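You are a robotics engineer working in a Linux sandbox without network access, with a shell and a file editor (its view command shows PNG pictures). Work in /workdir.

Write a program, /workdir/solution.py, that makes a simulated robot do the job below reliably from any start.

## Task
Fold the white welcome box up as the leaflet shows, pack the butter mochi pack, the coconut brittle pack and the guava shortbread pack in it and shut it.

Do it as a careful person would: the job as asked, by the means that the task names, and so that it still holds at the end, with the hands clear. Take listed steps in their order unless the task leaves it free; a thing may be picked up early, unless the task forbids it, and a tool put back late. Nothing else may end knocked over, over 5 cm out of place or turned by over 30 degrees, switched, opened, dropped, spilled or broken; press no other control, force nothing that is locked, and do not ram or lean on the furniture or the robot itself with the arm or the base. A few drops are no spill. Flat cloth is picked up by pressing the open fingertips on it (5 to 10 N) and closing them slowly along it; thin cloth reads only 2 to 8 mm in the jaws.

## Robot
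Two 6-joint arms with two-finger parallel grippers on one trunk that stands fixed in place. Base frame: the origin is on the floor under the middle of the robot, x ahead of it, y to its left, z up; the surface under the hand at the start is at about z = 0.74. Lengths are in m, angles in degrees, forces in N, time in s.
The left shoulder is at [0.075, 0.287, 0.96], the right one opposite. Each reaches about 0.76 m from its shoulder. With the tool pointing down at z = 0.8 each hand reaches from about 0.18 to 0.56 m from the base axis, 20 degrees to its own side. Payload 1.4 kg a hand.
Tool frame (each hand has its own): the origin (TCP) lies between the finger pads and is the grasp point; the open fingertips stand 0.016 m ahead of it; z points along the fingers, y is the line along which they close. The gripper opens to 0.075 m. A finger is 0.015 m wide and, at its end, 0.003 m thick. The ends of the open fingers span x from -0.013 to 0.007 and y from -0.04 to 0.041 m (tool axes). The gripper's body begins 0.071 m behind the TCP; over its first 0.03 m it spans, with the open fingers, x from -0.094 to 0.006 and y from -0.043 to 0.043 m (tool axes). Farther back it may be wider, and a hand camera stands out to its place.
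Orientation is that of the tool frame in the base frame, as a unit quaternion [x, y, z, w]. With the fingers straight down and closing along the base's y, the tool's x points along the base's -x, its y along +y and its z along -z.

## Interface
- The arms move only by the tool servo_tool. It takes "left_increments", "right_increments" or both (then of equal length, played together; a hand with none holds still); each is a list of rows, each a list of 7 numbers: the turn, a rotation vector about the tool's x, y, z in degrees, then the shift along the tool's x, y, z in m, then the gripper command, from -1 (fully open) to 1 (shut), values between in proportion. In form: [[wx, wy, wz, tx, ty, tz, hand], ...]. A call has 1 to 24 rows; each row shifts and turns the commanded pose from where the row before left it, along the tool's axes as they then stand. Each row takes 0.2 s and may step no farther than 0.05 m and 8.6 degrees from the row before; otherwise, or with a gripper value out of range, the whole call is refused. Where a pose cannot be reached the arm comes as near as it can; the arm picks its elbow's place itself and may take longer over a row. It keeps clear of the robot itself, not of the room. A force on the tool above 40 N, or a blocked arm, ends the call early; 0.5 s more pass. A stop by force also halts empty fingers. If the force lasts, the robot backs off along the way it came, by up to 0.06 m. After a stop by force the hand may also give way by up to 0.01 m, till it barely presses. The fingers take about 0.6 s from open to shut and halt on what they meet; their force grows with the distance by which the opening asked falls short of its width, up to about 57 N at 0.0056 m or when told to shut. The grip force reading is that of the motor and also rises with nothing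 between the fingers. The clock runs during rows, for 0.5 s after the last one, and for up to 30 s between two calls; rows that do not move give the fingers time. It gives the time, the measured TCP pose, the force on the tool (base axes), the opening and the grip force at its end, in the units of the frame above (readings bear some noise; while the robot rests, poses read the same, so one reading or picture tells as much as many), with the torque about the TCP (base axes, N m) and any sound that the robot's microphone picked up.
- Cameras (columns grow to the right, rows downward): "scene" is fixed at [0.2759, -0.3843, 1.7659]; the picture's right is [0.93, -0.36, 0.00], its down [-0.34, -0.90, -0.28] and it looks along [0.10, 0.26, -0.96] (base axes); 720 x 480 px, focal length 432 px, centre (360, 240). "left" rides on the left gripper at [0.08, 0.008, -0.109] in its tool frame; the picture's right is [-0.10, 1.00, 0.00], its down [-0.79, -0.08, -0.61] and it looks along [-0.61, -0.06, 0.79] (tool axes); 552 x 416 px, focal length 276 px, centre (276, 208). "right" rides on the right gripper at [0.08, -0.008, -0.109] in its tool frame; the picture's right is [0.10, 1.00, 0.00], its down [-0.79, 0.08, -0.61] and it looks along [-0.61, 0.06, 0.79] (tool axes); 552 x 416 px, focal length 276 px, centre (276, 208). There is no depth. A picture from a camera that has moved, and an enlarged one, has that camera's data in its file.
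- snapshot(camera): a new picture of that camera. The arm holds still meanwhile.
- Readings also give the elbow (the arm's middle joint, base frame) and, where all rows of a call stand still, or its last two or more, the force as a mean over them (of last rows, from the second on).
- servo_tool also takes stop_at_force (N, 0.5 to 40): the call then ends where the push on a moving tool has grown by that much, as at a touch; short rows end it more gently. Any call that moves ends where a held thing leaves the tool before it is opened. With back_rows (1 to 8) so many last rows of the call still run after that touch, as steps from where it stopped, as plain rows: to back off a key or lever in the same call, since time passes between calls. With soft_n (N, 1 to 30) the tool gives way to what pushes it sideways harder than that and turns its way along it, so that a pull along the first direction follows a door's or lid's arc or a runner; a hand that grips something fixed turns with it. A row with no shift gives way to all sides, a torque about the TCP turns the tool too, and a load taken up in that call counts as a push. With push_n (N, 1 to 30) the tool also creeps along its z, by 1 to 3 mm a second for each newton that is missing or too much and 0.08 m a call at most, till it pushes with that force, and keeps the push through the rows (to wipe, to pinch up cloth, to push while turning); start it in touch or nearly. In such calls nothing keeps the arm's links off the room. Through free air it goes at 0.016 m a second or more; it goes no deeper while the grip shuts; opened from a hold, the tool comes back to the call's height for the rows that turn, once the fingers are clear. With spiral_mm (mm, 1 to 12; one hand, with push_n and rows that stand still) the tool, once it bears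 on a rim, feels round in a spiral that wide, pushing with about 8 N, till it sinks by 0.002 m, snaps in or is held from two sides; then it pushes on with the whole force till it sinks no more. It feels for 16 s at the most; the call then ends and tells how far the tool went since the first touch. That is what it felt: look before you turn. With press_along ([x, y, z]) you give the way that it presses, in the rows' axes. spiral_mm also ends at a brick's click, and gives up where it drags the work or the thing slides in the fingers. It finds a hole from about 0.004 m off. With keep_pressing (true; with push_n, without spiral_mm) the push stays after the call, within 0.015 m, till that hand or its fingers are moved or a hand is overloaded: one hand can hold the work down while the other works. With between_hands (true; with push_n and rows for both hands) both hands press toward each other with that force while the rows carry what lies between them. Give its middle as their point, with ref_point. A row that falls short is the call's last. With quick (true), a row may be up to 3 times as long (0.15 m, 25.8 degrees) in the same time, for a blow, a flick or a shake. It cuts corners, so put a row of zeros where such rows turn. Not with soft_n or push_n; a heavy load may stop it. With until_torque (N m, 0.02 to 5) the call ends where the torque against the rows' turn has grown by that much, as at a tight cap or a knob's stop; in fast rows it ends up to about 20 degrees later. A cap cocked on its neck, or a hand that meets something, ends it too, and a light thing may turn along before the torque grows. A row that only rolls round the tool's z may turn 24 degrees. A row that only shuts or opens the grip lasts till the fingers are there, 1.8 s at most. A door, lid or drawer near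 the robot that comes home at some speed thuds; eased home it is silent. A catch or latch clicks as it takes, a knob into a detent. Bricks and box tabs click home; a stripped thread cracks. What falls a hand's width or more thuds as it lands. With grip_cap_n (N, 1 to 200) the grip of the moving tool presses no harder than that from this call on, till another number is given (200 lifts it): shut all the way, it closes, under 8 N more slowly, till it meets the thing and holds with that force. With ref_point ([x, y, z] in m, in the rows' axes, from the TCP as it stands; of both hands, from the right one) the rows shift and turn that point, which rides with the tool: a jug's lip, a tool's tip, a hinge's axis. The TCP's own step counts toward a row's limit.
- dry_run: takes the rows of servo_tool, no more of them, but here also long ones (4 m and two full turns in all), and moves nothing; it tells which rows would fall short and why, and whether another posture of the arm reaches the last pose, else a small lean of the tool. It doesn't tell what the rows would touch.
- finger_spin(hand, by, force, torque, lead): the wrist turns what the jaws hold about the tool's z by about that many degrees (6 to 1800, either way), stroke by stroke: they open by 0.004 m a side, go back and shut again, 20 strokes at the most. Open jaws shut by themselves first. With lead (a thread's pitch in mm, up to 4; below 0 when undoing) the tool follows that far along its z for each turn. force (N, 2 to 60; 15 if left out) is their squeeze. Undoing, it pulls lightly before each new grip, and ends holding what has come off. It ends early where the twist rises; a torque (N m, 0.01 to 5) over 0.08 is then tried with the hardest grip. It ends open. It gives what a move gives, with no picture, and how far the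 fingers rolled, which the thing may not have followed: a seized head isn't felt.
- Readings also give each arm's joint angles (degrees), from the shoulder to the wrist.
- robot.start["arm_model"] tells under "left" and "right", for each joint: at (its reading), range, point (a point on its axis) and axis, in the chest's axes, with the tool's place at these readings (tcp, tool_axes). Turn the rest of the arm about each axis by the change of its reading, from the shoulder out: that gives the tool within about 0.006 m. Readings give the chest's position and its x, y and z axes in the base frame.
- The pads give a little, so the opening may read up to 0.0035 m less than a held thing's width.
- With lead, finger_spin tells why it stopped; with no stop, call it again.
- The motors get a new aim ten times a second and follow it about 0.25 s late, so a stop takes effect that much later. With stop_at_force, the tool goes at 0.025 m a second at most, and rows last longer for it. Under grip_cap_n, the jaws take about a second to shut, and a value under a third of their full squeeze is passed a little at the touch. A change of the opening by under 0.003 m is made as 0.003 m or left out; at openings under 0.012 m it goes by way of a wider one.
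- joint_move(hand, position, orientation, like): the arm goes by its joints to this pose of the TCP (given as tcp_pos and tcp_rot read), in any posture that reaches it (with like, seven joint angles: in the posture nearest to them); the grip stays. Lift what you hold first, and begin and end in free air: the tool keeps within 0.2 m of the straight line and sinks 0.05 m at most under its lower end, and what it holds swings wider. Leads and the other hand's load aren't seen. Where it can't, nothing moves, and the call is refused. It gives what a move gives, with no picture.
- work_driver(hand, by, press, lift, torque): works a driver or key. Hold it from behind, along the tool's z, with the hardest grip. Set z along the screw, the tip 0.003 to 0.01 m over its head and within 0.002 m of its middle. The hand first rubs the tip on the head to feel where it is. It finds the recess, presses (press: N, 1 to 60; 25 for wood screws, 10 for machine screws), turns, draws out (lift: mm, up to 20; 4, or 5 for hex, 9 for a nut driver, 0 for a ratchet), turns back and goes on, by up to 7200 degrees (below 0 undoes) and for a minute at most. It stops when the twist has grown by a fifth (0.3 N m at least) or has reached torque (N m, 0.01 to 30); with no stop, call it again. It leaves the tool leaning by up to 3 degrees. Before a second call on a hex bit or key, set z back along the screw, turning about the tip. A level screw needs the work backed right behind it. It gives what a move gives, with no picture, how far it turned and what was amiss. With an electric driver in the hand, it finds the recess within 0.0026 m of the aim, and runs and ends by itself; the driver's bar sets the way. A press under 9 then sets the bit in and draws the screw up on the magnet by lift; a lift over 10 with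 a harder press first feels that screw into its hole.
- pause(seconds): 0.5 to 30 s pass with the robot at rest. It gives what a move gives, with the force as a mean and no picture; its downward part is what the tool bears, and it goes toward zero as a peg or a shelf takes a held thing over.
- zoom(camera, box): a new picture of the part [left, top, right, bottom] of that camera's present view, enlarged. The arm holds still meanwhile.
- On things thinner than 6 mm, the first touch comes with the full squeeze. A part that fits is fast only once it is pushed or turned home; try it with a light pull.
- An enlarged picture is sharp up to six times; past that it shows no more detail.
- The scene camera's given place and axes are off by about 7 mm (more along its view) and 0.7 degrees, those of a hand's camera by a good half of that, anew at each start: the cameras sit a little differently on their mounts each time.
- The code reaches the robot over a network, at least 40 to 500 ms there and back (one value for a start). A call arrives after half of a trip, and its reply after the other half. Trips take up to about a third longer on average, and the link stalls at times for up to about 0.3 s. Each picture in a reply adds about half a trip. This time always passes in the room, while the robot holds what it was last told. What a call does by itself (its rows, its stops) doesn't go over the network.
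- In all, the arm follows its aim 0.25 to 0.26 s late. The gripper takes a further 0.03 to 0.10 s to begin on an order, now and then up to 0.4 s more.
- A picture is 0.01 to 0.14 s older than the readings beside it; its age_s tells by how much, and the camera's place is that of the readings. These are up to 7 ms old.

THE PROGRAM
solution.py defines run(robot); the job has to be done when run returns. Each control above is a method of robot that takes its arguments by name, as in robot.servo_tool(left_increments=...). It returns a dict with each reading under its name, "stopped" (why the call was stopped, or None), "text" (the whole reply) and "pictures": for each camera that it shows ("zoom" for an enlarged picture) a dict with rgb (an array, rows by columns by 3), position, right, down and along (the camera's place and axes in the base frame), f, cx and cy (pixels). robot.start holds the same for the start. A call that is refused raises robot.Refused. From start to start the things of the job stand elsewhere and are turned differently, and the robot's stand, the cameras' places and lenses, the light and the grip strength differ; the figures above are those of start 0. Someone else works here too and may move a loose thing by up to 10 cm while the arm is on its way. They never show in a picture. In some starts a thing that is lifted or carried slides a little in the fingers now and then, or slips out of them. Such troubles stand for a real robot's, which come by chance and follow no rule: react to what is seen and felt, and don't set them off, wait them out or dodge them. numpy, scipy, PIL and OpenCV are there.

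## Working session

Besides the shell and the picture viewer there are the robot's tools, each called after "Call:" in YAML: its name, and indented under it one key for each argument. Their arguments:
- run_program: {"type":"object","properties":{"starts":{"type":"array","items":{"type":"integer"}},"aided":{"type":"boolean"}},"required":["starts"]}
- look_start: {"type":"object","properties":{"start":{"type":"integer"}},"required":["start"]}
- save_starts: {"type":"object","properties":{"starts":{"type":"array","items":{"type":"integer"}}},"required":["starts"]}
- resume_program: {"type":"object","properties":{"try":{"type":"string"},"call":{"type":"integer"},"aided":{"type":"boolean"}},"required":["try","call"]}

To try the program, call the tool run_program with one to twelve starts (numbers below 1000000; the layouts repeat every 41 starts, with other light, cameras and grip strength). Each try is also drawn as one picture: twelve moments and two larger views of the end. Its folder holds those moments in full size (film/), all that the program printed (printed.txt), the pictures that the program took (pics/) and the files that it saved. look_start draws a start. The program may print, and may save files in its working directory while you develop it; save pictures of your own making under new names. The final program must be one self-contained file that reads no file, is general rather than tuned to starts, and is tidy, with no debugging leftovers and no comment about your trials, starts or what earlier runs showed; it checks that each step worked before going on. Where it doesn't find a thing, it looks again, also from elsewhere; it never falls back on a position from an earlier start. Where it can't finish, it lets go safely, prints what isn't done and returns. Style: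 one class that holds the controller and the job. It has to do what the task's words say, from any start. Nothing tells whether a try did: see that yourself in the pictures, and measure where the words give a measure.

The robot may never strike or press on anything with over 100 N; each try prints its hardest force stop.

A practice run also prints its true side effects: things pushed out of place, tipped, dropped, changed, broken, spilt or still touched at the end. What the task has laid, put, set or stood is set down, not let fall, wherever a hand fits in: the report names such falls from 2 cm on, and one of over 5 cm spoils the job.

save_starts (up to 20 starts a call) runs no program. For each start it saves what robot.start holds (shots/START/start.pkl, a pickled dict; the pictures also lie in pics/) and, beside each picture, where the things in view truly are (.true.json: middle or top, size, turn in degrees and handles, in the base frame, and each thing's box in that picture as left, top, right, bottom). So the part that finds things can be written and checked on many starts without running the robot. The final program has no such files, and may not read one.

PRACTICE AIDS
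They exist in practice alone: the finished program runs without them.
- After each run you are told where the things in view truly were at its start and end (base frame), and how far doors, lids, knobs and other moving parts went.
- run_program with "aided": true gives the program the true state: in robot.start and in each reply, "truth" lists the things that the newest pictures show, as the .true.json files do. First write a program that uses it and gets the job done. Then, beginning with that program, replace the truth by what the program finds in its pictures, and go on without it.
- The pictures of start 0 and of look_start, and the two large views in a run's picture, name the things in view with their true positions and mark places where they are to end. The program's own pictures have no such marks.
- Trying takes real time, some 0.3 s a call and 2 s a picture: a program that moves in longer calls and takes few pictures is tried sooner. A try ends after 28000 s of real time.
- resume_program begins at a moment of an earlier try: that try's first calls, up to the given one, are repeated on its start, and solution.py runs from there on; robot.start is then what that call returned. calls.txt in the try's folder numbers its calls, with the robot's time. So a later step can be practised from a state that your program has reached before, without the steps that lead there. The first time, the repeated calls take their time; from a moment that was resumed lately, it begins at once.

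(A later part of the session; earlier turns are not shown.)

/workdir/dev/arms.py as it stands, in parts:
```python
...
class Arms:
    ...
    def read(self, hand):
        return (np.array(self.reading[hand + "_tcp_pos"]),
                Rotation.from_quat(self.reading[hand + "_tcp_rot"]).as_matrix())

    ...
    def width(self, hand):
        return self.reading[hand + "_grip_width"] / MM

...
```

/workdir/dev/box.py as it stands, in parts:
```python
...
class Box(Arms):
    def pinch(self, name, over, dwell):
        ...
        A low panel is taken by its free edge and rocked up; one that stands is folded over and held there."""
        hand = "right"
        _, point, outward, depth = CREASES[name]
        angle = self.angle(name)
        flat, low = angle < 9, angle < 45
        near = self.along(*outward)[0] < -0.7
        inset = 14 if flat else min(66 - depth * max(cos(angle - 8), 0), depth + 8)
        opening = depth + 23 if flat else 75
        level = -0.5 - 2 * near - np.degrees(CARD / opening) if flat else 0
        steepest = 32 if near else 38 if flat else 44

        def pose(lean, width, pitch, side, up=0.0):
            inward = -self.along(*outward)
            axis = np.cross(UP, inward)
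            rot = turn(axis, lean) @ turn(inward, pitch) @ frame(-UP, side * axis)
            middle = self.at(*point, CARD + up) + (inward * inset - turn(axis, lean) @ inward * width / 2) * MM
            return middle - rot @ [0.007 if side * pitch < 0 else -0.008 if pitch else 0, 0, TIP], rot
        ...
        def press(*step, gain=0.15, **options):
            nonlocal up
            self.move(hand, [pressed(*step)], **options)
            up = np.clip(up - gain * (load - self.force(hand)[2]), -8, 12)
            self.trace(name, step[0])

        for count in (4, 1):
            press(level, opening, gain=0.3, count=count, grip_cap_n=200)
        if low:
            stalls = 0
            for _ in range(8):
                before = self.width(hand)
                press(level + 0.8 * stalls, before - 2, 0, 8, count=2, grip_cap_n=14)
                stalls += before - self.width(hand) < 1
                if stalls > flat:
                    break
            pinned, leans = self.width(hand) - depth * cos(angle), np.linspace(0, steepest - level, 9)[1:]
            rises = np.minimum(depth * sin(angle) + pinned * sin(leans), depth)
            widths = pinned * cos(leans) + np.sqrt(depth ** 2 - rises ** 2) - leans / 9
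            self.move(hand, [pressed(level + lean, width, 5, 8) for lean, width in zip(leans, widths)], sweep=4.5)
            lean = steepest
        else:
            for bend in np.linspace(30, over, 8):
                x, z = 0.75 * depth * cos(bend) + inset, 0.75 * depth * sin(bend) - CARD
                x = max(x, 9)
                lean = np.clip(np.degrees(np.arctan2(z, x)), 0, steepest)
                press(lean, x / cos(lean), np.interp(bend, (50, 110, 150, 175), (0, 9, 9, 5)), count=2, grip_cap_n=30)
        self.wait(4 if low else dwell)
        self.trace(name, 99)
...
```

```bash
cd /workdir; ls runs | tail -12; for d in runs/095_*; do echo "## $d"; sed -n '/== place/,$p' $d/log.txt | grep -o -E "(right side|left side|lid flap|left lid wing|right lid wing) \([^)]*\)|\{[^}]*\}|M [a-z]*=[-0-9+]*" | tr '\n' ' ' | sed 's/; */ /g; s/\(M [a-z]*=[-0-9+]*\)/\1\n/g'; done
```

```text
093_start7
093_start8
094_start14
094_start16
094_start7
094_start8
095_start1
095_start12
095_start14
095_start16
095_start7
095_start8
## runs/095_start1
right side (0, -1) {?} M rs=13-1
 left side (0, 1) {p18 d3.8} M ls=21+1
 lid flap (0, 1) {p13 d3.2} M lf=21+1
 left lid wing (0, 1) {p13 d3.4} M llw=22+0
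 right lid wing (0, -1) {p11 d6.0} M rlw=18+2
 ## runs/095_start12
right side (0, -1) {p16 d7.0} M rs=2+2
 left side (0, 1) {p15 d3.4} M ls=10-2
 lid flap (0, 1) {p17 d2.6} M lf=24+2
 left lid wing (0, -1) {p13 d3.7} M llw=16+0
 right lid wing (0, 1) {p13 d6.9} M rlw=4+2
 ## runs/095_start14
right side (0, -1) {?} M rs=0+2
 left side (0, 1) {p16 d3.7} M ls=21-1
 lid flap (0, 1) {p15 d3.0} M lf=23+3
 left lid wing (0, 1) {p12 d3.5} M llw=22-2
 right lid wing (0, -1) {?} M rlw=0+2
 ## runs/095_start16
right side (0, -1) {p14 d4.9} M rs=0+2
 left side (0, 1) {p17 d3.7} M ls=18-0
 lid flap (0, 1) {p14 d2.6} M lf=22+0
 left lid wing (0, 1) {p14 d3.4} M llw=7-1
 right lid wing (0, -1) {p14 d4.4} M rlw=0-0
 ## runs/095_start7
right side (0, 1) {p10 d5.8} M rs=0+2
 left side (0, 1) {p17 d3.7} M ls=20-2
 lid flap (0, 1) {p14 d3.4} M lf=23+5
 left lid wing (0, 1) {p14 d3.8} M llw=10+2
 right lid wing (0, 1) {p12 d6.3} M rlw=0+2
 ## runs/095_start8
right side (0, -1) {?} M rs=0+0
 left side (0, 1) {p13 d3.5} M ls=5-1
 lid flap (0, 1) {p16 d2.9} M lf=24+2
 left lid wing (0, 1) {p12 d2.9} M llw=20+0
 right lid wing (0, 1) {p10 d6.2} M rlw=12+2
 
```

```bash
cd /workdir; for d in runs/095_start8 runs/095_start16 runs/095_start12; do echo "## $d"; sed -n '/== place/,$p' $d/log.txt | grep -E "ease" | sed 's/ L[rl][0-9]*([^)]*)//g; s/.*\(right side\|left side\|lid flap\|left lid wing\|right lid wing\)/\1/' | cut -c1-420; done
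```

```text
## runs/095_start8
right side (0, -1) ease 4.5 up 7.6; -4:0/w70/F20 -4:0/w70/F23 {?} -4:0/w59/F21 -4:0/w50/F26 -4:1/w46/F25 -4:1/w46/F26 -4:2/w46/F24 99:0/w34/F20<13,-2,0> <2,-1,-1>;; M rs=0+0;
left side (0, 1) ease 4.3 up 10.8; -2:0/w71/F26 -2:0/w71/F25 {p13 d3.5} -2:0/w62/F24 -2:1/w62/F23 -2:2/w62/F24 99:5/w45/F16<-11,-2,1> <-4,-2,0>;; M ls=5-1;
lid flap (0, 1) ease 4.4 up 9.7; -3:0/w62/F26 -3:0/w62/F24 {p16 d2.9} -3:0/w55/F26<1,-3,0> -3:0/w55/F24 -2:1/w55/F24 99:43/w38/F16<-1,10,0> <0,2,0>;; M lf=24+2;
left lid wing (0, 1) ease 4.2 up 3.7; -3:0/w63/F28 -3:0/w63/F27 {p12 d2.9} -3:0/w54/F26<2,0,0> -3:1/w53/F24 -2:2/w53/F26 99:20/w35/F16<-6,0,0> <2,0,0>;; M llw=20+0;
right lid wing (0, 1) ease 4.4 up 12.8; -5:0/w62/F19 -5:0/w62/F25 {p10 d6.2} -5:0/w51/F24 -5:0/w43/F26 -5:0/w36/F21 -5:0/w36/F27 -4:1/w36/F24  >>281 heard: thud
## runs/095_start16
right side (0, -1) ease 4.5 up 7.3; -4:0/w70/F26 -4:0/w70/F25 {p14 d4.9} -4:0/w60/F22 -4:0/w53/F22 -4:1/w48/F24 -4:1/w48/F24 -4:2/w48/F25 99:0/w37/F13<10,-3,-2> ;; M rs=0+2;
left side (0, 1) ease 4.2 up 1.0; -2:0/w71/F24 -2:0/w71/F25 {p17 d3.7} -2:0/w61/F24<2,0,0> -2:1/w60/F25 -2:1/w60/F25 -2:2/w60/F24 99:18/w42/F22 ;; M ls=18-0;
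lid flap (0, 1) ease 4.5 up 2.7; -3:0/w62/F21 -3:0/w62/F25 {p14 d2.6} -3:0/w54/F23<-1,-3,0> -3:0/w51/F23 -3:0/w51/F24 -2:1/w51/F24 99:44/w36/F18<2,7,0> ;; M lf=22+0;
left lid wing (0, 1) ease 4.4 up 2.1; -3:0/w62/F22 -3:0/w62/F23 {p14 d3.4} -3:0/w53/F26 -3:2/w52/F24 -2:2/w52/F24 99:7/w34/F20 <4,-2,1>;; M llw=7-1;
right lid wing (0, -1) ease 4.3 up 9.7; -5:0/w62/F15 -5:0/w62/F26 {p14 d4.4} -5:0/w51/F25 -5:0/w42/F25 -5:1/w38/F25 -5:1/w38/F24 -4:2/w38/F24 99:0/w25/F16<27,-1,0> ;; M rlw=0-0;
## runs/095_start12
right side (0, -1) ease 4.4 up 5.4; -4:0/w71/F20 -4:0/w71/F24 {p16 d7.0} -4:0/w60/F26 -4:0/w51/F22 -4:-0/w45/F25 -4:1/w45/F27 -4:2/w45/F25 99:2/w34/F19<7,-1,0> ;; M rs=2+2;
left side (0, 1) ease 4.3 up 0.7; -2:0/w71/F29 -2:0/w71/F26 {p15 d3.4} -2:0/w63/F27 -2:1/w59/F25 -2:2/w59/F25 -2:3/w59/F26 99:10/w44/F14<-8,0,0> ;; M ls=10-2;
lid flap (0, 1) ease 4.4 up 9.2; -3:0/w62/F24 -3:0/w62/F24 {p17 d2.6} -3:0/w55/F24<0,-3,0> -3:0/w55/F24 -2:1/w55/F25 99:42/w37/F16<1,11,0> <0,3,0>;; M lf=24+2;
left lid wing (0, -1) ease 4.2 up 2.6; -3:0/w62/F28 -3:0/w62/F28 {p13 d3.7} -3:0/w54/F25 -3:1/w53/F25 -3:2/w53/F26 -2:2/w53/F24 99:16/w36/F14<-2,2,0> ;; M llw=16+0;
right lid wing (0, 1) ease 4.4 up 9.2; -5:0/w62/F15 -5:0/w62/F26 {p13 d6.9} -5:0/w51/F25 -5:0/w42/F25 -5:0/w35/F24 -5:1/w35/F24 -4:2/w35/F26 99:3/w23/F23<15,1,1> ;; M rlw=4+2;
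```

```bash
cd /workdir/dev; sed -i 's/level = -0.5 - 2 \* near - np.degrees(CARD \/ opening) if flat else 0/level = 0.3 - np.degrees(CARD \/ opening) if flat else 0/' box.py; grep -n "level = " box.py; cat ../solution.py
cat > /workdir/dev/wingsum.sh <<'E'
for d in /workdir/runs/$1_*; do echo "## $d"; sed -n '/== place/,$p' $d/log.txt | grep -o -E "(right side|left side|lid flap|left lid wing|right lid wing) \([^)]*\)|\{[^}]*\}|/w[0-9]*|<[-0-9,]*> |M [a-z]*=[-0-9+]*" | tr '\n' ' ' | sed 's/; */ /g; s/\(M [a-z]*=[-0-9+]*\)/\1\n/g; s/ \/w/,/g'; done
E
```

```text
47:        level = 0.3 - np.degrees(CARD / opening) if flat else 0
import sys; sys.path.insert(0,'/workdir/dev')
from exp_wing import *
def run(robot):
    j=drive(W,robot)
```

Call:
run_program:
  starts: [1,7,8,12,14,16]
  aided: true

```text
start 1: the program ran to its end; ended at 439 s after 269 calls; force stops 0; side effects: none; picture: runs/096_start1/film.png
truly, at the start (base frame, m): white welcome box middle [0.462, -0.087, 0.741], turned 145.0 degrees; butter mochi pack middle [0.425, 0.216, 0.751], turned -94.0 degrees; white welcome box inside top [0.461, -0.088, 0.743], turned 145.0 degrees; coconut brittle pack middle [0.582, 0.191, 0.749], turned 171.0 degrees; guava shortbread pack middle [0.419, 0.141, 0.75], turned -91.0 degrees; white welcome box right front ear middle [0.438, 0.073, 0.741], turned to -0.0 degrees (shut 90.0, open 0.0); white welcome box right back ear middle [0.306, -0.119, 0.741], turned to 0.0 degrees (shut 90.0, open 0.0); white welcome box right side middle [0.371, -0.024, 0.741], turned to 0.0 degrees (shut 90.0, open 0.0); white welcome box right lid wing middle [0.249, -0.218, 0.741], turned to 0.0 degrees (shut 90.0, open 0.0); white welcome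 box back wall middle [0.397, -0.182, 0.741], turned to -0.0 degrees (shut 90.0, open 0.0); white welcome box wall top middle [0.544, 0.031, 0.741], turned to -0.0 degrees (shut 90.0, open 0.0); white welcome box inner wall middle [0.559, 0.053, 0.741], turned to 0.0 degrees (shut 90.0, open 0.0); white welcome box front wall middle [0.528, 0.008, 0.741], turned to -0.0 degrees (shut 90.0, open 0.0); white welcome box lid middle [0.334, -0.273, 0.741], turned to 0.0 degrees (shut 90.0, open 0.0); white welcome box left back ear middle [0.488, -0.245, 0.741], turned to 0.0 degrees (shut 90.0, open 0.0); white welcome box lid flap middle [0.274, -0.36, 0.741], turned to 0.0 degrees (shut 90.0, open 0.0)
truly, at the end (base frame, m): white welcome box middle [0.43, -0.037, 0.742], turned 162.0 degrees; butter mochi pack middle [0.429, 0.235, 0.751], turned -97.0 degrees; white welcome box inside top [0.43, -0.038, 0.743], turned 162.0 degrees; coconut brittle pack middle [0.582, 0.191, 0.749], turned 171.0 degrees; guava shortbread pack middle [0.416, 0.194, 0.75], turned -97.0 degrees; white welcome box left lid wing middle [0.455, -0.286, 0.748], turned to 21.4 degrees (shut 90.0, open 0.0); white welcome box lid middle [0.361, -0.252, 0.741], turned to 0.0 degrees (shut 90.0, open 0.0); white welcome box lid flap middle [0.329, -0.352, 0.749], turned to 22.1 degrees (shut 90.0, open 0.0); white welcome box right lid wing middle [0.265, -0.225, 0.747], turned to 17.9 degrees (shut 90.0, open 0.0); white welcome box back wall middle [0.395, -0.147, 0.741], turned to -0.0 degrees (shut 90.0, open 0.0); white welcome box left back ear middle [0.499, -0.18, 0.75], turned to 0.0 degrees (shut 90.0, open 0.0); white welcome box right back ear middle [0.291, -0.113, 0.748],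 turned to 0.0 degrees (shut 90.0, open 0.0); white welcome box left side middle [0.534, -0.07, 0.75], turned to 21.4 degrees (shut 90.0, open 0.0); white welcome box right side middle [0.326, -0.003, 0.748], turned to 15.9 degrees (shut 90.0, open 0.0); red syrup bottle middle [0.56, -0.565, 0.803], turned -94.0 degrees; white welcome box right front ear middle [0.362, 0.109, 0.748], turned to 0.0 degrees (shut 90.0, open 0.0)
truly, parts that move: white welcome box right front ear turns from 90 (shut) to 0 (open) degrees: -0 at the start, -0 to -0 on the way, 0 at the end; white welcome box right back ear turns from 90 (shut) to 0 (open) degrees: 0 at the start, 0 to 0.1 on the way, 0 at the end; white welcome box right side turns from 90 (shut) to 0 (open) degrees: 0 at the start, 0 to 15.9 on the way, 15.9 at the end; white welcome box right lid wing turns from 90 (shut) to 0 (open) degrees: 0 at the start, 0 to 34.5 on the way, 17.9 at the end; white welcome box back wall turns from 90 (shut) to 0 (open) degrees: -0 at the start, -0.1 to -0 on the way, -0 at the end; white welcome box wall top turns from 90 (shut) to 0 (open) degrees: -0 at the start, -0 to 0.2 on the way, 0.2 at the end; white welcome box inner wall turns from 90 (shut) to 0 (open) degrees: 0 at the start, 0 to 0.2 on the way, 0.2 at the end; white welcome box front wall turns from 90 (shut) to 0 (open) degrees: -0 at the start, -0 to 0.3 on the way, 0.1 at the end
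find_blank@4 calibrate@37 place@38 wing@269
 [269] t439 [0.43, -0.037] 162.0  llw=21 ls=21 lf=22 rlw=18 rs=16

start 7: the program ran to its end; ended at 457 s after 260 calls; force stops 0; side effects: none; picture: runs/096_start7/film.png
truly, at the start (base frame, m): white welcome box middle [0.433, -0.182, 0.741], turned -157.0 degrees; butter mochi pack middle [0.389, 0.157, 0.751], turned 85.0 degrees; white welcome box inside top [0.433, -0.183, 0.743], turned -157.0 degrees; coconut brittle pack middle [0.534, 0.199, 0.749], turned -95.0 degrees; guava shortbread pack middle [0.563, 0.099, 0.75], turned 105.0 degrees; white welcome box right front ear middle [0.285, -0.116, 0.741], turned to -0.0 degrees (shut 90.0, open 0.0); white welcome box front wall middle [0.388, -0.075, 0.741], turned to -0.0 degrees (shut 90.0, open 0.0); white welcome box wall top middle [0.377, -0.05, 0.741], turned to -0.0 degrees (shut 90.0, open 0.0); white welcome box right side middle [0.331, -0.225, 0.741], turned to 0.0 degrees (shut 90.0, open 0.0); white welcome box inner wall middle [0.367, -0.025, 0.741], turned to 0.0 degrees (shut 90.0, open 0.0); white welcome box left front ear middle [0.489, -0.03, 0.741], turned to -0.0 degrees (shut 90.0, open 0.0); white welcome box right back ear middle [0.376, -0.331, 0.741], turned to 0.0 degrees (shut 90.0, open 0.0); white welcome box left side middle [0.535, -0.139, 0.741], turned to 0.0 degrees (shut 90.0, open 0.0); white welcome box back wall middle [0.478, -0.288, 0.741], turned to -0.0 degrees (shut 90.0, open 0.0); white welcome box left back ear middle [0.579, -0.245, 0.741], turned to 0.0 degrees (shut 90.0, open 0.0); white welcome box right lid wing middle [0.429, -0.432, 0.741], turned to 0.0 degrees (shut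 90.0, open 0.0)
truly, at the end (base frame, m): white welcome box middle [0.44, -0.073, 0.742], turned -169.0 degrees; butter mochi pack middle [0.389, 0.157, 0.751], turned 85.0 degrees; white welcome box inside top [0.44, -0.074, 0.743], turned -169.0 degrees; coconut brittle pack middle [0.534, 0.199, 0.749], turned -95.0 degrees; guava shortbread pack middle [0.59, 0.119, 0.75], turned 101.0 degrees; white welcome box lid middle [0.483, -0.295, 0.741], turned to 0.0 degrees (shut 90.0, open 0.0); white welcome box left lid wing middle [0.582, -0.279, 0.745], turned to 11.8 degrees (shut 90.0, open 0.0); white welcome box lid flap middle [0.503, -0.397, 0.749], turned to 22.5 degrees (shut 90.0, open 0.0); white welcome box right lid wing middle [0.385, -0.317, 0.743], turned to 4.7 degrees (shut 90.0, open 0.0); white welcome box back wall middle [0.462, -0.186, 0.742], turned to -0.0 degrees (shut 90.0, open 0.0); white welcome box left back ear middle [0.569, -0.165, 0.75], turned to 0.0 degrees (shut 90.0, open 0.0); bamboo torch leaflet middle [0.756, -0.396, 0.873], turned 90.0 degrees; white welcome box right back ear middle [0.354, -0.207, 0.748], turned to 0.0 degrees (shut 90.0, open 0.0); white welcome box left side middle [0.547, -0.052, 0.75], turned to 20.5 degrees (shut 90.0, open 0.0); red syrup bottle middle [0.56, -0.615, 0.803], turned -94.0 degrees; white welcome box right side middle [0.332, -0.094, 0.748], turned to 14.8 degrees (shut 90.0, open 0.0)
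truly, parts that move: white welcome box right front ear turns from 90 (shut) to 0 (open) degrees: -0 at the start, -0 to -0 on the way, 0 at the end; white welcome box front wall turns from 90 (shut) to 0 (open) degrees: -0 at the start, -0 to 0.1 on the way, 0 at the end; white welcome box wall top turns from 90 (shut) to 0 (open) degrees: -0 at the start, -0 to -0 on the way, -0 at the end; white welcome box right side turns from 90 (shut) to 0 (open) degrees: 0 at the start, 0 to 14.8 on the way, 14.8 at the end; white welcome box inner wall turns from 90 (shut) to 0 (open) degrees: 0 at the start, 0 to 0 on the way, -0 at the end; white welcome box left front ear turns from 90 (shut) to 0 (open) degrees: -0 at the start, -0 to 1.5 on the way, 1.5 at the end; white welcome box right back ear turns from 90 (shut) to 0 (open) degrees: 0 at the start, 0 to 0 on the way, 0 at the end; white welcome box left side turns from 90 (shut) to 0 (open) degrees: 0 at the start, 0 to 20.6 on the way, 20.5 at the end
find_blank@4 calibrate@42 place@43 wing@260
 [260] t457 [0.44, -0.073] -169.0  llw=12 ls=20 lf=22 rlw=5 rs=15

start 8: the program ran to its end; ended at 518 s after 284 calls; force stops 0; side effects: none; picture: runs/096_start8/film.png
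truly, at the start (base frame, m): white welcome box middle [0.493, -0.238, 0.741], turned 167.0 degrees; butter mochi pack middle [0.378, 0.078, 0.751], turned -99.0 degrees; white welcome box inside top [0.493, -0.24, 0.743], turned 167.0 degrees; coconut brittle pack middle [0.573, 0.08, 0.749], turned 113.0 degrees; guava shortbread pack middle [0.356, -0.004, 0.75], turned -105.0 degrees; white welcome box right side middle [0.385, -0.212, 0.741], turned to 0.0 degrees (shut 90.0, open 0.0); white welcome box right back ear middle [0.359, -0.324, 0.741], turned to 0.0 degrees (shut 90.0, open 0.0); white welcome box right front ear middle [0.413, -0.098, 0.741], turned to -0.0 degrees (shut 90.0, open 0.0); white welcome box back wall middle [0.466, -0.351, 0.741], turned to -0.0 degrees (shut 90.0, open 0.0); white welcome box front wall middle [0.52, -0.125, 0.741], turned to -0.0 degrees (shut 90.0, open 0.0); white welcome box right lid wing middle [0.342, -0.438, 0.741], turned to 0.0 degrees (shut 90.0, open 0.0); white welcome box wall top middle [0.526, -0.099, 0.741], turned to -0.0 degrees (shut 90.0, open 0.0); white welcome box inner wall middle [0.533, -0.073, 0.741], turned to 0.0 degrees (shut 90.0, open 0.0); white welcome box lid middle [0.44, -0.458, 0.741], turned to 0.0 degrees (shut 90.0, open 0.0); white welcome box left side middle [0.601, -0.264, 0.741], turned to 0.0 degrees (shut 90.0, open 0.0); white welcome box left back ear middle [0.574, -0.376, 0.741], turned to 0.0 degrees (shut 90.0, open 0.0)
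truly, at the end (base frame, m): white welcome box middle [0.443, -0.119, 0.742], turned -178.0 degrees; butter mochi pack middle [0.374, 0.139, 0.751], turned -90.0 degrees; white welcome box inside top [0.443, -0.121, 0.743], turned -178.0 degrees; coconut brittle pack middle [0.579, 0.082, 0.749], turned 111.0 degrees; guava shortbread pack middle [0.321, 0.096, 0.75], turned -89.0 degrees; white welcome box lid middle [0.45, -0.345, 0.741], turned to 0.0 degrees (shut 90.0, open 0.0); white welcome box lid flap middle [0.453, -0.45, 0.749], turned to 23.6 degrees (shut 90.0, open 0.0); white welcome box left lid wing middle [0.55, -0.346, 0.744], turned to 7.4 degrees (shut 90.0, open 0.0); white welcome box right lid wing middle [0.35, -0.352, 0.747], turned to 17.9 degrees (shut 90.0, open 0.0); white welcome box back wall middle [0.447, -0.235, 0.742], turned to -0.0 degrees (shut 90.0, open 0.0); white welcome box left back ear middle [0.557, -0.231, 0.745], turned to 0.0 degrees (shut 90.0, open 0.0); white welcome box right back ear middle [0.337, -0.238, 0.748], turned to 0.0 degrees (shut 90.0, open 0.0); bamboo torch leaflet middle [0.756, -0.496, 0.873], turned 90.0 degrees; white welcome box left side middle [0.554, -0.116, 0.745], turned to 7.2 degrees (shut 90.0, open 0.0); white welcome box right side middle [0.334, -0.122, 0.748], turned to 15.4 degrees (shut 90.0, open 0.0); red syrup bottle middle [0.56, -0.715, 0.803], turned -94.0 degrees
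truly, parts that move: white welcome box right side turns from 90 (shut) to 0 (open) degrees: 0 at the start, 0 to 15.4 on the way, 15.4 at the end; white welcome box right back ear turns from 90 (shut) to 0 (open) degrees: 0 at the start, 0 to 0.1 on the way, 0 at the end; white welcome box right front ear turns from 90 (shut) to 0 (open) degrees: -0 at the start, -0 to -0 on the way, 0 at the end; white welcome box back wall turns from 90 (shut) to 0 (open) degrees: -0 at the start, -0.1 to -0 on the way, -0 at the end; white welcome box front wall turns from 90 (shut) to 0 (open) degrees: -0 at the start, -0 to 0.4 on the way, 0.3 at the end; white welcome box right lid wing turns from 90 (shut) to 0 (open) degrees: 0 at the start, 0 to 44.5 on the way, 17.9 at the end; white welcome box wall top turns from 90 (shut) to 0 (open) degrees: -0 at the start, -0 to 0.5 on the way, 0.5 at the end; white welcome box inner wall turns from 90 (shut) to 0 (open) degrees: 0 at the start, 0 to 0.4 on the way, 0.4 at the end
find_blank@4 calibrate@37 place@38 wing@284
 [284] t518 [0.443, -0.119] -178.0  llw=7 ls=7 lf=24 rlw=18 rs=15

start 12: the program ran to its end; ended at 452 s after 305 calls; force stops 1, the hardest at 42 N; side effects: none; picture: runs/096_start12/film.png
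truly, at the start (base frame, m): white welcome box middle [0.466, -0.237, 0.741], turned 180.0 degrees; butter mochi pack middle [0.315, -0.006, 0.751], turned 147.0 degrees; white welcome box inside top [0.466, -0.239, 0.743], turned 180.0 degrees; coconut brittle pack middle [0.523, 0.09, 0.749], turned -98.0 degrees; guava shortbread pack middle [0.493, 0.006, 0.75], turned 94.0 degrees; white welcome box right side middle [0.355, -0.237, 0.741], turned to 0.0 degrees (shut 90.0, open 0.0); white welcome box right front ear middle [0.356, -0.12, 0.741], turned to -0.0 degrees (shut 90.0, open 0.0); white welcome box right back ear middle [0.355, -0.352, 0.741], turned to 0.0 degrees (shut 90.0, open 0.0); white welcome box front wall middle [0.466, -0.122, 0.741], turned to -0.0 degrees (shut 90.0, open 0.0); white welcome box wall top middle [0.466, -0.094, 0.741], turned to -0.0 degrees (shut 90.0, open 0.0); white welcome box back wall middle [0.465, -0.353, 0.741], turned to -0.0 degrees (shut 90.0, open 0.0); white welcome box inner wall middle [0.466, -0.067, 0.741], turned to 0.0 degrees (shut 90.0, open 0.0); white welcome box right lid wing middle [0.364, -0.467, 0.741], turned to 0.0 degrees (shut 90.0, open 0.0); white welcome box left side middle [0.576, -0.238, 0.741], turned to 0.0 degrees (shut 90.0, open 0.0); white welcome box left front ear middle [0.577, -0.12, 0.741], turned to -0.0 degrees (shut 90.0, open 0.0); white welcome box lid middle [0.465, -0.464, 0.741], turned to 0.0 degrees (shut 90.0, open 0.0)
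truly, at the end (base frame, m): white welcome box middle [0.43, -0.119, 0.742], turned 177.0 degrees; butter mochi pack middle [0.272, 0.051, 0.751], turned 136.0 degrees; white welcome box inside top [0.43, -0.12, 0.743], turned 177.0 degrees; coconut brittle pack middle [0.542, 0.129, 0.749], turned -114.0 degrees; guava shortbread pack middle [0.523, 0.092, 0.75], turned 66.0 degrees; white welcome box lid middle [0.419, -0.345, 0.741], turned to 0.0 degrees (shut 90.0, open 0.0); white welcome box lid flap middle [0.415, -0.449, 0.749], turned to 23.6 degrees (shut 90.0, open 0.0); white welcome box left lid wing middle [0.52, -0.353, 0.742], turned to 0.2 degrees (shut 90.0, open 0.0); white welcome box right lid wing middle [0.319, -0.343, 0.745], turned to 11.8 degrees (shut 90.0, open 0.0); white welcome box back wall middle [0.425, -0.234, 0.742], turned to -0.0 degrees (shut 90.0, open 0.0); white welcome box left back ear middle [0.535, -0.239, 0.742], turned to 0.1 degrees (shut 90.0, open 0.0); white welcome box right back ear middle [0.315, -0.229, 0.748], turned to 0.0 degrees (shut 90.0, open 0.0); bamboo torch leaflet middle [0.706, -0.496, 0.873], turned 90.0 degrees; white welcome box left side middle [0.54, -0.124, 0.742], turned to 0.1 degrees (shut 90.0, open 0.0); white welcome box right side middle [0.32, -0.114, 0.748], turned to 16.1 degrees (shut 90.0, open 0.0); red syrup bottle middle [0.51, -0.715, 0.803], turned -94.0 degrees
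truly, parts that move: white welcome box right side turns from 90 (shut) to 0 (open) degrees: 0 at the start, 0 to 16.1 on the way, 16.1 at the end; white welcome box right front ear turns from 90 (shut) to 0 (open) degrees: -0 at the start, -0 to 1.4 on the way, 0.9 at the end; white welcome box right back ear turns from 90 (shut) to 0 (open) degrees: 0 at the start, 0 to 0 on the way, 0 at the end; white welcome box front wall turns from 90 (shut) to 0 (open) degrees: -0 at the start, -0 to 0.4 on the way, 0.3 at the end; white welcome box wall top turns from 90 (shut) to 0 (open) degrees: -0 at the start, -0.2 to 0.5 on the way, 0.5 at the end; white welcome box back wall turns from 90 (shut) to 0 (open) degrees: -0 at the start, -0.1 to 0.1 on the way, -0 at the end; white welcome box inner wall turns from 90 (shut) to 0 (open) degrees: 0 at the start, 0 to 0.5 on the way, 0.5 at the end; white welcome box right lid wing turns from 90 (shut) to 0 (open) degrees: 0 at the start, 0 to 11.8 on the way, 11.8 at the end
find_blank@4 calibrate@45 place@46 wing@305
 [305] t452 [0.43, -0.119] 177.0  lf=24 rlw=12 rs=16

start 14: the program ran to its end; ended at 448 s after 295 calls; force stops 0; side effects: none; picture: runs/096_start14/film.png
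truly, at the start (base frame, m): white welcome box middle [0.492, -0.24, 0.741], turned 152.0 degrees; butter mochi pack middle [0.403, 0.119, 0.751], turned -93.0 degrees; white welcome box inside top [0.491, -0.241, 0.743], turned 152.0 degrees; coconut brittle pack middle [0.598, 0.014, 0.749], turned -116.0 degrees; guava shortbread pack middle [0.443, 0.018, 0.75], turned 117.0 degrees; white welcome box right side middle [0.395, -0.187, 0.741], turned to 0.0 degrees (shut 90.0, open 0.0); white welcome box right back ear middle [0.34, -0.288, 0.741], turned to 0.0 degrees (shut 90.0, open 0.0); white welcome box back wall middle [0.437, -0.341, 0.741], turned to -0.0 degrees (shut 90.0, open 0.0); white welcome box right front ear middle [0.451, -0.084, 0.741], turned to -0.0 degrees (shut 90.0, open 0.0); white welcome box right lid wing middle [0.295, -0.394, 0.741], turned to 0.0 degrees (shut 90.0, open 0.0); white welcome box front wall middle [0.547, -0.138, 0.741], turned to -0.0 degrees (shut 90.0, open 0.0); white welcome box lid middle [0.385, -0.439, 0.741], turned to 0.0 degrees (shut 90.0, open 0.0); white welcome box wall top middle [0.56, -0.114, 0.741], turned to -0.0 degrees (shut 90.0, open 0.0); white welcome box left side middle [0.59, -0.292, 0.741], turned to 0.0 degrees (shut 90.0, open 0.0); white welcome box inner wall middle [0.573, -0.09, 0.741], turned to 0.0 degrees (shut 90.0, open 0.0); white welcome box left back ear middle [0.535, -0.393, 0.741], turned to 0.0 degrees (shut 90.0, open 0.0)
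truly, at the end (base frame, m): white welcome box middle [0.423, -0.123, 0.742], turned 172.0 degrees; butter mochi pack middle [0.406, 0.145, 0.751], turned -97.0 degrees; white welcome box inside top [0.422, -0.124, 0.743], turned 172.0 degrees; coconut brittle pack middle [0.601, 0.019, 0.749], turned -120.0 degrees; guava shortbread pack middle [0.45, 0.096, 0.75], turned 83.0 degrees; white welcome box lid middle [0.392, -0.347, 0.741], turned to 0.0 degrees (shut 90.0, open 0.0); white welcome box left lid wing middle [0.492, -0.364, 0.742], turned to 0.3 degrees (shut 90.0, open 0.0); white welcome box lid flap middle [0.378, -0.45, 0.749], turned to 22.2 degrees (shut 90.0, open 0.0); white welcome box left back ear middle [0.515, -0.252, 0.75], turned to 0.1 degrees (shut 90.0, open 0.0); white welcome box back wall middle [0.407, -0.237, 0.742], turned to -0.0 degrees (shut 90.0, open 0.0); white welcome box right lid wing middle [0.292, -0.337, 0.742], turned to 0.9 degrees (shut 90.0, open 0.0); white welcome box right back ear middle [0.299, -0.222, 0.748], turned to 0.0 degrees (shut 90.0, open 0.0); white welcome box left side middle [0.531, -0.137, 0.75], turned to 20.6 degrees (shut 90.0, open 0.0); white welcome box right side middle [0.314, -0.108, 0.748], turned to 15.1 degrees (shut 90.0, open 0.0); red syrup bottle middle [0.61, -0.665, 0.803], turned -94.0 degrees; bamboo torch leaflet middle [0.806, -0.446, 0.873], turned 90.0 degrees
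truly, parts that move: white welcome box right side turns from 90 (shut) to 0 (open) degrees: 0 at the start, 0 to 15.1 on the way, 15.1 at the end; white welcome box right back ear turns from 90 (shut) to 0 (open) degrees: 0 at the start, 0 to 0 on the way, 0 at the end; white welcome box back wall turns from 90 (shut) to 0 (open) degrees: -0 at the start, -0 to 0.1 on the way, -0 at the end; white welcome box right front ear turns from 90 (shut) to 0 (open) degrees: -0 at the start, -0 to -0 on the way, 0 at the end; white welcome box right lid wing turns from 90 (shut) to 0 (open) degrees: 0 at the start, 0 to 2.4 on the way, 0.9 at the end; white welcome box front wall turns from 90 (shut) to 0 (open) degrees: -0 at the start, -0 to 0.2 on the way, 0.2 at the end; white welcome box lid turns from 90 (shut) to 0 (open) degrees: 0 at the start, -0.1 to 0 on the way, 0 at the end; white welcome box wall top turns from 90 (shut) to 0 (open) degrees: -0 at the start, -0 to 0.1 on the way, 0.1 at the end
find_blank@4 calibrate@34 place@35 wing@295
 [295] t448 [0.423, -0.123] 172.0  ls=21 lf=22 rs=15

start 16: the program ran to its end; ended at 468 s after 250 calls; force stops 0; side effects: none; picture: runs/096_start16/film.png
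truly, at the start (base frame, m): white welcome box middle [0.419, -0.211, 0.741], turned 161.0 degrees; butter mochi pack middle [0.37, 0.08, 0.751], turned 145.0 degrees; white welcome box inside top [0.418, -0.213, 0.743], turned 161.0 degrees; coconut brittle pack middle [0.505, 0.145, 0.749], turned -81.0 degrees; guava shortbread pack middle [0.532, 0.058, 0.75], turned -108.0 degrees; white welcome box right side middle [0.315, -0.174, 0.741], turned to 0.0 degrees (shut 90.0, open 0.0); white welcome box right front ear middle [0.354, -0.063, 0.741], turned to -0.0 degrees (shut 90.0, open 0.0); white welcome box right back ear middle [0.276, -0.283, 0.741], turned to 0.0 degrees (shut 90.0, open 0.0); white welcome box back wall middle [0.38, -0.32, 0.741], turned to -0.0 degrees (shut 90.0, open 0.0); white welcome box inner wall middle [0.476, -0.051, 0.741], turned to 0.0 degrees (shut 90.0, open 0.0); white welcome box front wall middle [0.458, -0.102, 0.741], turned to -0.0 degrees (shut 90.0, open 0.0); white welcome box wall top middle [0.467, -0.076, 0.741], turned to -0.0 degrees (shut 90.0, open 0.0); white welcome box right lid wing middle [0.248, -0.394, 0.741], turned to 0.0 degrees (shut 90.0, open 0.0); white welcome box left side middle [0.523, -0.248, 0.741], turned to 0.0 degrees (shut 90.0, open 0.0); white welcome box lid middle [0.344, -0.424, 0.741], turned to 0.0 degrees (shut 90.0, open 0.0); white welcome box left back ear middle [0.485, -0.356, 0.741], turned to 0.0 degrees (shut 90.0, open 0.0)
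truly, at the end (base frame, m): white welcome box middle [0.434, -0.092, 0.742], turned 172.0 degrees; butter mochi pack middle [0.35, 0.126, 0.751], turned 134.0 degrees; white welcome box inside top [0.434, -0.094, 0.743], turned 172.0 degrees; coconut brittle pack middle [0.506, 0.163, 0.749], turned -88.0 degrees; guava shortbread pack middle [0.551, 0.107, 0.75], turned -105.0 degrees; white welcome box lid middle [0.401, -0.316, 0.741], turned to 0.0 degrees (shut 90.0, open 0.0); white welcome box lid flap middle [0.386, -0.419, 0.749], turned to 23.4 degrees (shut 90.0, open 0.0); white welcome box left lid wing middle [0.5, -0.334, 0.742], turned to 0.7 degrees (shut 90.0, open 0.0); white welcome box right lid wing middle [0.301, -0.304, 0.742], turned to 1.3 degrees (shut 90.0, open 0.0); white welcome box back wall middle [0.417, -0.206, 0.742], turned to -0.0 degrees (shut 90.0, open 0.0); white welcome box left back ear middle [0.526, -0.222, 0.745], turned to 0.0 degrees (shut 90.0, open 0.0); white welcome box right back ear middle [0.308, -0.19, 0.746], turned to 0.0 degrees (shut 90.0, open 0.0); white welcome box left side middle [0.543, -0.108, 0.745], turned to 7.8 degrees (shut 90.0, open 0.0); white welcome box right side middle [0.325, -0.076, 0.746], turned to 11.3 degrees (shut 90.0, open 0.0); bamboo torch leaflet middle [0.756, -0.446, 0.873], turned 90.0 degrees; red syrup bottle middle [0.56, -0.665, 0.803], turned -94.0 degrees
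truly, parts that move: white welcome box right side turns from 90 (shut) to 0 (open) degrees: 0 at the start, 0 to 11.3 on the way, 11.3 at the end; white welcome box right front ear turns from 90 (shut) to 0 (open) degrees: -0 at the start, -0 to 0.8 on the way, 0.6 at the end; white welcome box right back ear turns from 90 (shut) to 0 (open) degrees: 0 at the start, 0 to 0 on the way, 0 at the end; white welcome box back wall turns from 90 (shut) to 0 (open) degrees: -0 at the start, -0.1 to -0 on the way, -0 at the end; white welcome box inner wall turns from 90 (shut) to 0 (open) degrees: 0 at the start, 0 to 0.2 on the way, 0.2 at the end; white welcome box front wall turns from 90 (shut) to 0 (open) degrees: -0 at the start, -0 to 0.4 on the way, 0.2 at the end; white welcome box wall top turns from 90 (shut) to 0 (open) degrees: -0 at the start, -0 to 0.3 on the way, 0.3 at the end; white welcome box right lid wing turns from 90 (shut) to 0 (open) degrees: 0 at the start, 0 to 2.6 on the way, 1.3 at the end
find_blank@4 calibrate@41 place@42 wing@250
 [250] t468 [0.434, -0.092] 172.0  ls=8 lf=23 rs=11
```

```bash
cd /workdir; bash dev/wingsum.sh 096
```

```text
## /workdir/runs/096_start1
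right side (0, -1),71,71 {?},62 <-2,2,1> ,59,59,59,47 M rs=16-2
,74 <-51,0,7>  left side (0, 1),70,70 {p17 d3.3},62,61,61,45 <-4,1,1>  <-2,0,0>  M ls=22+0
,75 <15,40,5>  lid flap (0, 1),62,62 {p14 d2.5},53 <-1,-2,0> ,52,52,52,34 <3,8,0>  M lf=22-0
 left lid wing (0, 1),62,62 {p17 d4.0},54,54,54,38 <-5,1,0>  M llw=21+1
,75 <16,1,2> ,75 right lid wing (0, -1),62,62 {p11 d1.5},53,50,50,50,35 <2,0,1>  <-3,-1,0>  M rlw=18+0
 ## /workdir/runs/096_start12
/w75 <-31,1,0>  right side (0, -1),71,71 {p14 d2.9},62 <-3,1,0> ,59,59,59,44 <2,-1,0>  M rs=16-0
,74 <-53,0,0>  left side (0, 1),71,71 {p12 d1.7},62,60,59,59,44 <-7,0,0>  M ls=0-0
,75 <26,75,-2> ,75 <5,26,0> ,75 <0,10,0>  lid flap (0, 1),62,62 {p16 d2.6},55 <0,-2,0> ,54,54,36 <0,7,0>  M lf=24+0
 left lid wing (0, 1),62,62 {p12 d1.4},53,52,52,37 <-6,3,-1>  M llw=0-0
,75 <29,2,1>  <2,0,0>  right lid wing (0, 1),62,62 {p15 d3.2},53,48,48,48,34 M rlw=12+4
 ## /workdir/runs/096_start14
/w75 <-29,1,3>  right side (0, -1),70,70 {?},62 <-3,1,0> ,61,61,61,46 <3,-1,0>  M rs=15-1
,74 <-46,1,6>  left side (0, 1),70,70 {p15 d2.5},62,61,61,43 <-4,0,1>  <-9,-1,0>  M ls=21-3
,74 <5,103,9>  <-3,1,0> ,74 <10,8,1>  <-3,1,1>  lid flap (0, 1),62,62 {?},54 <-1,-3,0> ,53,53,36 <0,9,-1>  <-2,0,0>  M lf=22+2
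 left lid wing (0, 1),62,62 {p14 d4.7},54 <2,-1,0> ,50,50,50,33 <-16,0,1>  <-3,0,-1>  M llw=0-0
,74 <40,2,1>  <-3,-1,1> ,75 <-2,-1,0> ,74 <2,0,0>  <-3,0,0>  right lid wing (0, 1),63 <-2,-2,-1> ,63 {?},55,52,52,52,38 <-2,0,-1>  M rlw=1+3
 ## /workdir/runs/096_start16
right side (0, -1),71,71 {?},61 <-3,1,0> ,58,58,58,46 <2,0,0>  M rs=11+3
 left side (0, 1),71,71 {p19 d2.9},63,63,63,44 M ls=8+0
,74 <-6,91,8> ,75 <-1,17,2>  lid flap (0, 1),63,63 {p14 d2.8},54 <0,-2,0> ,54,54,37 <1,6,0>  M lf=23+1
 left lid wing (0, 1),62,62 {p14 d2.9},55,55,55,38 M llw=1-1
,75 <25,6,1>  right lid wing (0, -1),62,62 {p13 d2.0},54 <-2,0,0> ,51 <-2,0,0> ,51,51,36 M rlw=1+3
 ## /workdir/runs/096_start7
right side (0, 1),71,71 {p11 d1.2},62 <-2,0,0> ,60,60,60,46 M rs=15-1
,75 <-24,-5,-2>  left side (0, 1),71,71 {p13 d2.6},61,61,61,44 <-2,-2,0>  M ls=21-3
,75 <13,104,-9>  lid flap (0, 1),62,62 {p14 d3.2},53,53,53,36 <-1,5,0>  M lf=22+6
 left lid wing (0, 1),62,62 {p12 d3.6},53,52,52,52,36 M llw=12+0
,75 <25,8,-1>  right lid wing (0, 1),61,61 {p11 d2.9},54,50 <-2,-1,0> ,50,50,35 M rlw=5+1
 ## /workdir/runs/096_start8
/w75 <-47,3,5>  right side (0, -1),70,70 {?},60 <-3,0,0> ,58,58,58,43 <3,0,0>  M rs=15-1
,75 <-52,0,3>  left side (0, 1),71,71 {p13 d2.1},62,61,61,61,44 M ls=7+1
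,74 <12,86,4> ,75 <2,17,1>  lid flap (0, 1),63,63 {p15 d2.3},54 <0,-3,0> ,54,54,38 <0,8,0>  M lf=24+2
 left lid wing (0, -1),62,62 {p16 d2.5},54,54,54,36 M llw=7+1
,75 <34,7,1>  right lid wing (0, 1),62,62 {p10 d2.7},53,50 <-2,0,-1> ,50,50,37 <2,1,1>  M rlw=18+2
 
```

```bash
cd /workdir/dev; python - <<'E'
s=open('box.py').read()
s=s.replace("level = 0.3 - np.degrees(CARD / opening) if flat else 0","level = -np.degrees(CARD / opening) if flat else 0")
old=s[s.index("            stalls = 0\n"):s.index("            pinned, leans =")]
new='''            for _ in range(8):
                before = self.width(hand)
                press(level, before - 2, 0, 8, count=2, grip_cap_n=12)
                if before - self.width(hand) < 1:
                    break
            if flat:
                for lean, cap in ((level - 3, 5), (level - 0.5, 5), (level, 14)):
                    press(lean, self.width(hand), 0, 8, count=2, grip_cap_n=cap)
'''
s=s.replace(old,new).replace("for lean, width in zip(leans, widths)], sweep=4.5)","for lean, width in zip(leans, widths)],\n                      sweep=4.5, grip_cap_n=14)")
open('box.py','w').write(s)
E
sed -n 60,100p box.py
```

```text
        pitches = (0, 8, -8) if flat else (0, 12, -12, 24, -24)
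        grip = max(((pitch, side) for pitch in pitches for side in (1, -1)), key=ease)
        self.approach(hand, lambda: pose(level, opening, *grip, 4), opening)
        self.touch(hand)
        load, pivot = 25, self.at(*point, CARD) - self.along(*outward) * inset * MM
        borne = self.bearing(hand, *pose(level, opening, *grip), -self.force(hand)[2] * UP, pivot)
        up = (self.command[hand][0] - borne[0])[2] / MM
        self.note(name, grip, "ease %.1f up %.1f" % (ease(grip), up))

        def pressed(lean, width, shove=0.0, short=0.0):
            """The tool leant about its pinned finger, with the jaws told to close this much past the width."""
            push = -load * UP - shove * self.along(*outward)
            return (*self.bearing(hand, *pose(lean, width, *grip, up), push, pivot), width - short)

        def press(*step, gain=0.15, **options):
            nonlocal up
            self.move(hand, [pressed(*step)], **options)
            up = np.clip(up - gain * (load - self.force(hand)[2]), -8, 12)
            self.trace(name, step[0])

        for count in (4, 1):
            press(level, opening, gain=0.3, count=count, grip_cap_n=200)
        if low:
            for _ in range(8):
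                before = self.width(hand)
                press(level, before - 2, 0, 8, count=2, grip_cap_n=12)
                if before - self.width(hand) < 1:
                    break
            if flat:
                for lean, cap in ((level - 3, 5), (level - 0.5, 5), (level, 14)):
                    press(lean, self.width(hand), 0, 8, count=2, grip_cap_n=cap)
            pinned, leans = self.width(hand) - depth * cos(angle), np.linspace(0, steepest - level, 9)[1:]
            rises = np.minimum(depth * sin(angle) + pinned * sin(leans), depth)
            widths = pinned * cos(leans) + np.sqrt(depth ** 2 - rises ** 2) - leans / 9
            self.move(hand, [pressed(level + lean, width, 5, 8) for lean, width in zip(leans, widths)],
                      sweep=4.5, grip_cap_n=14)
            lean = steepest
        else:
            for bend in np.linspace(30, over, 8):
                x, z = 0.75 * depth * cos(bend) + inset, 0.75 * depth * sin(bend) - CARD
```

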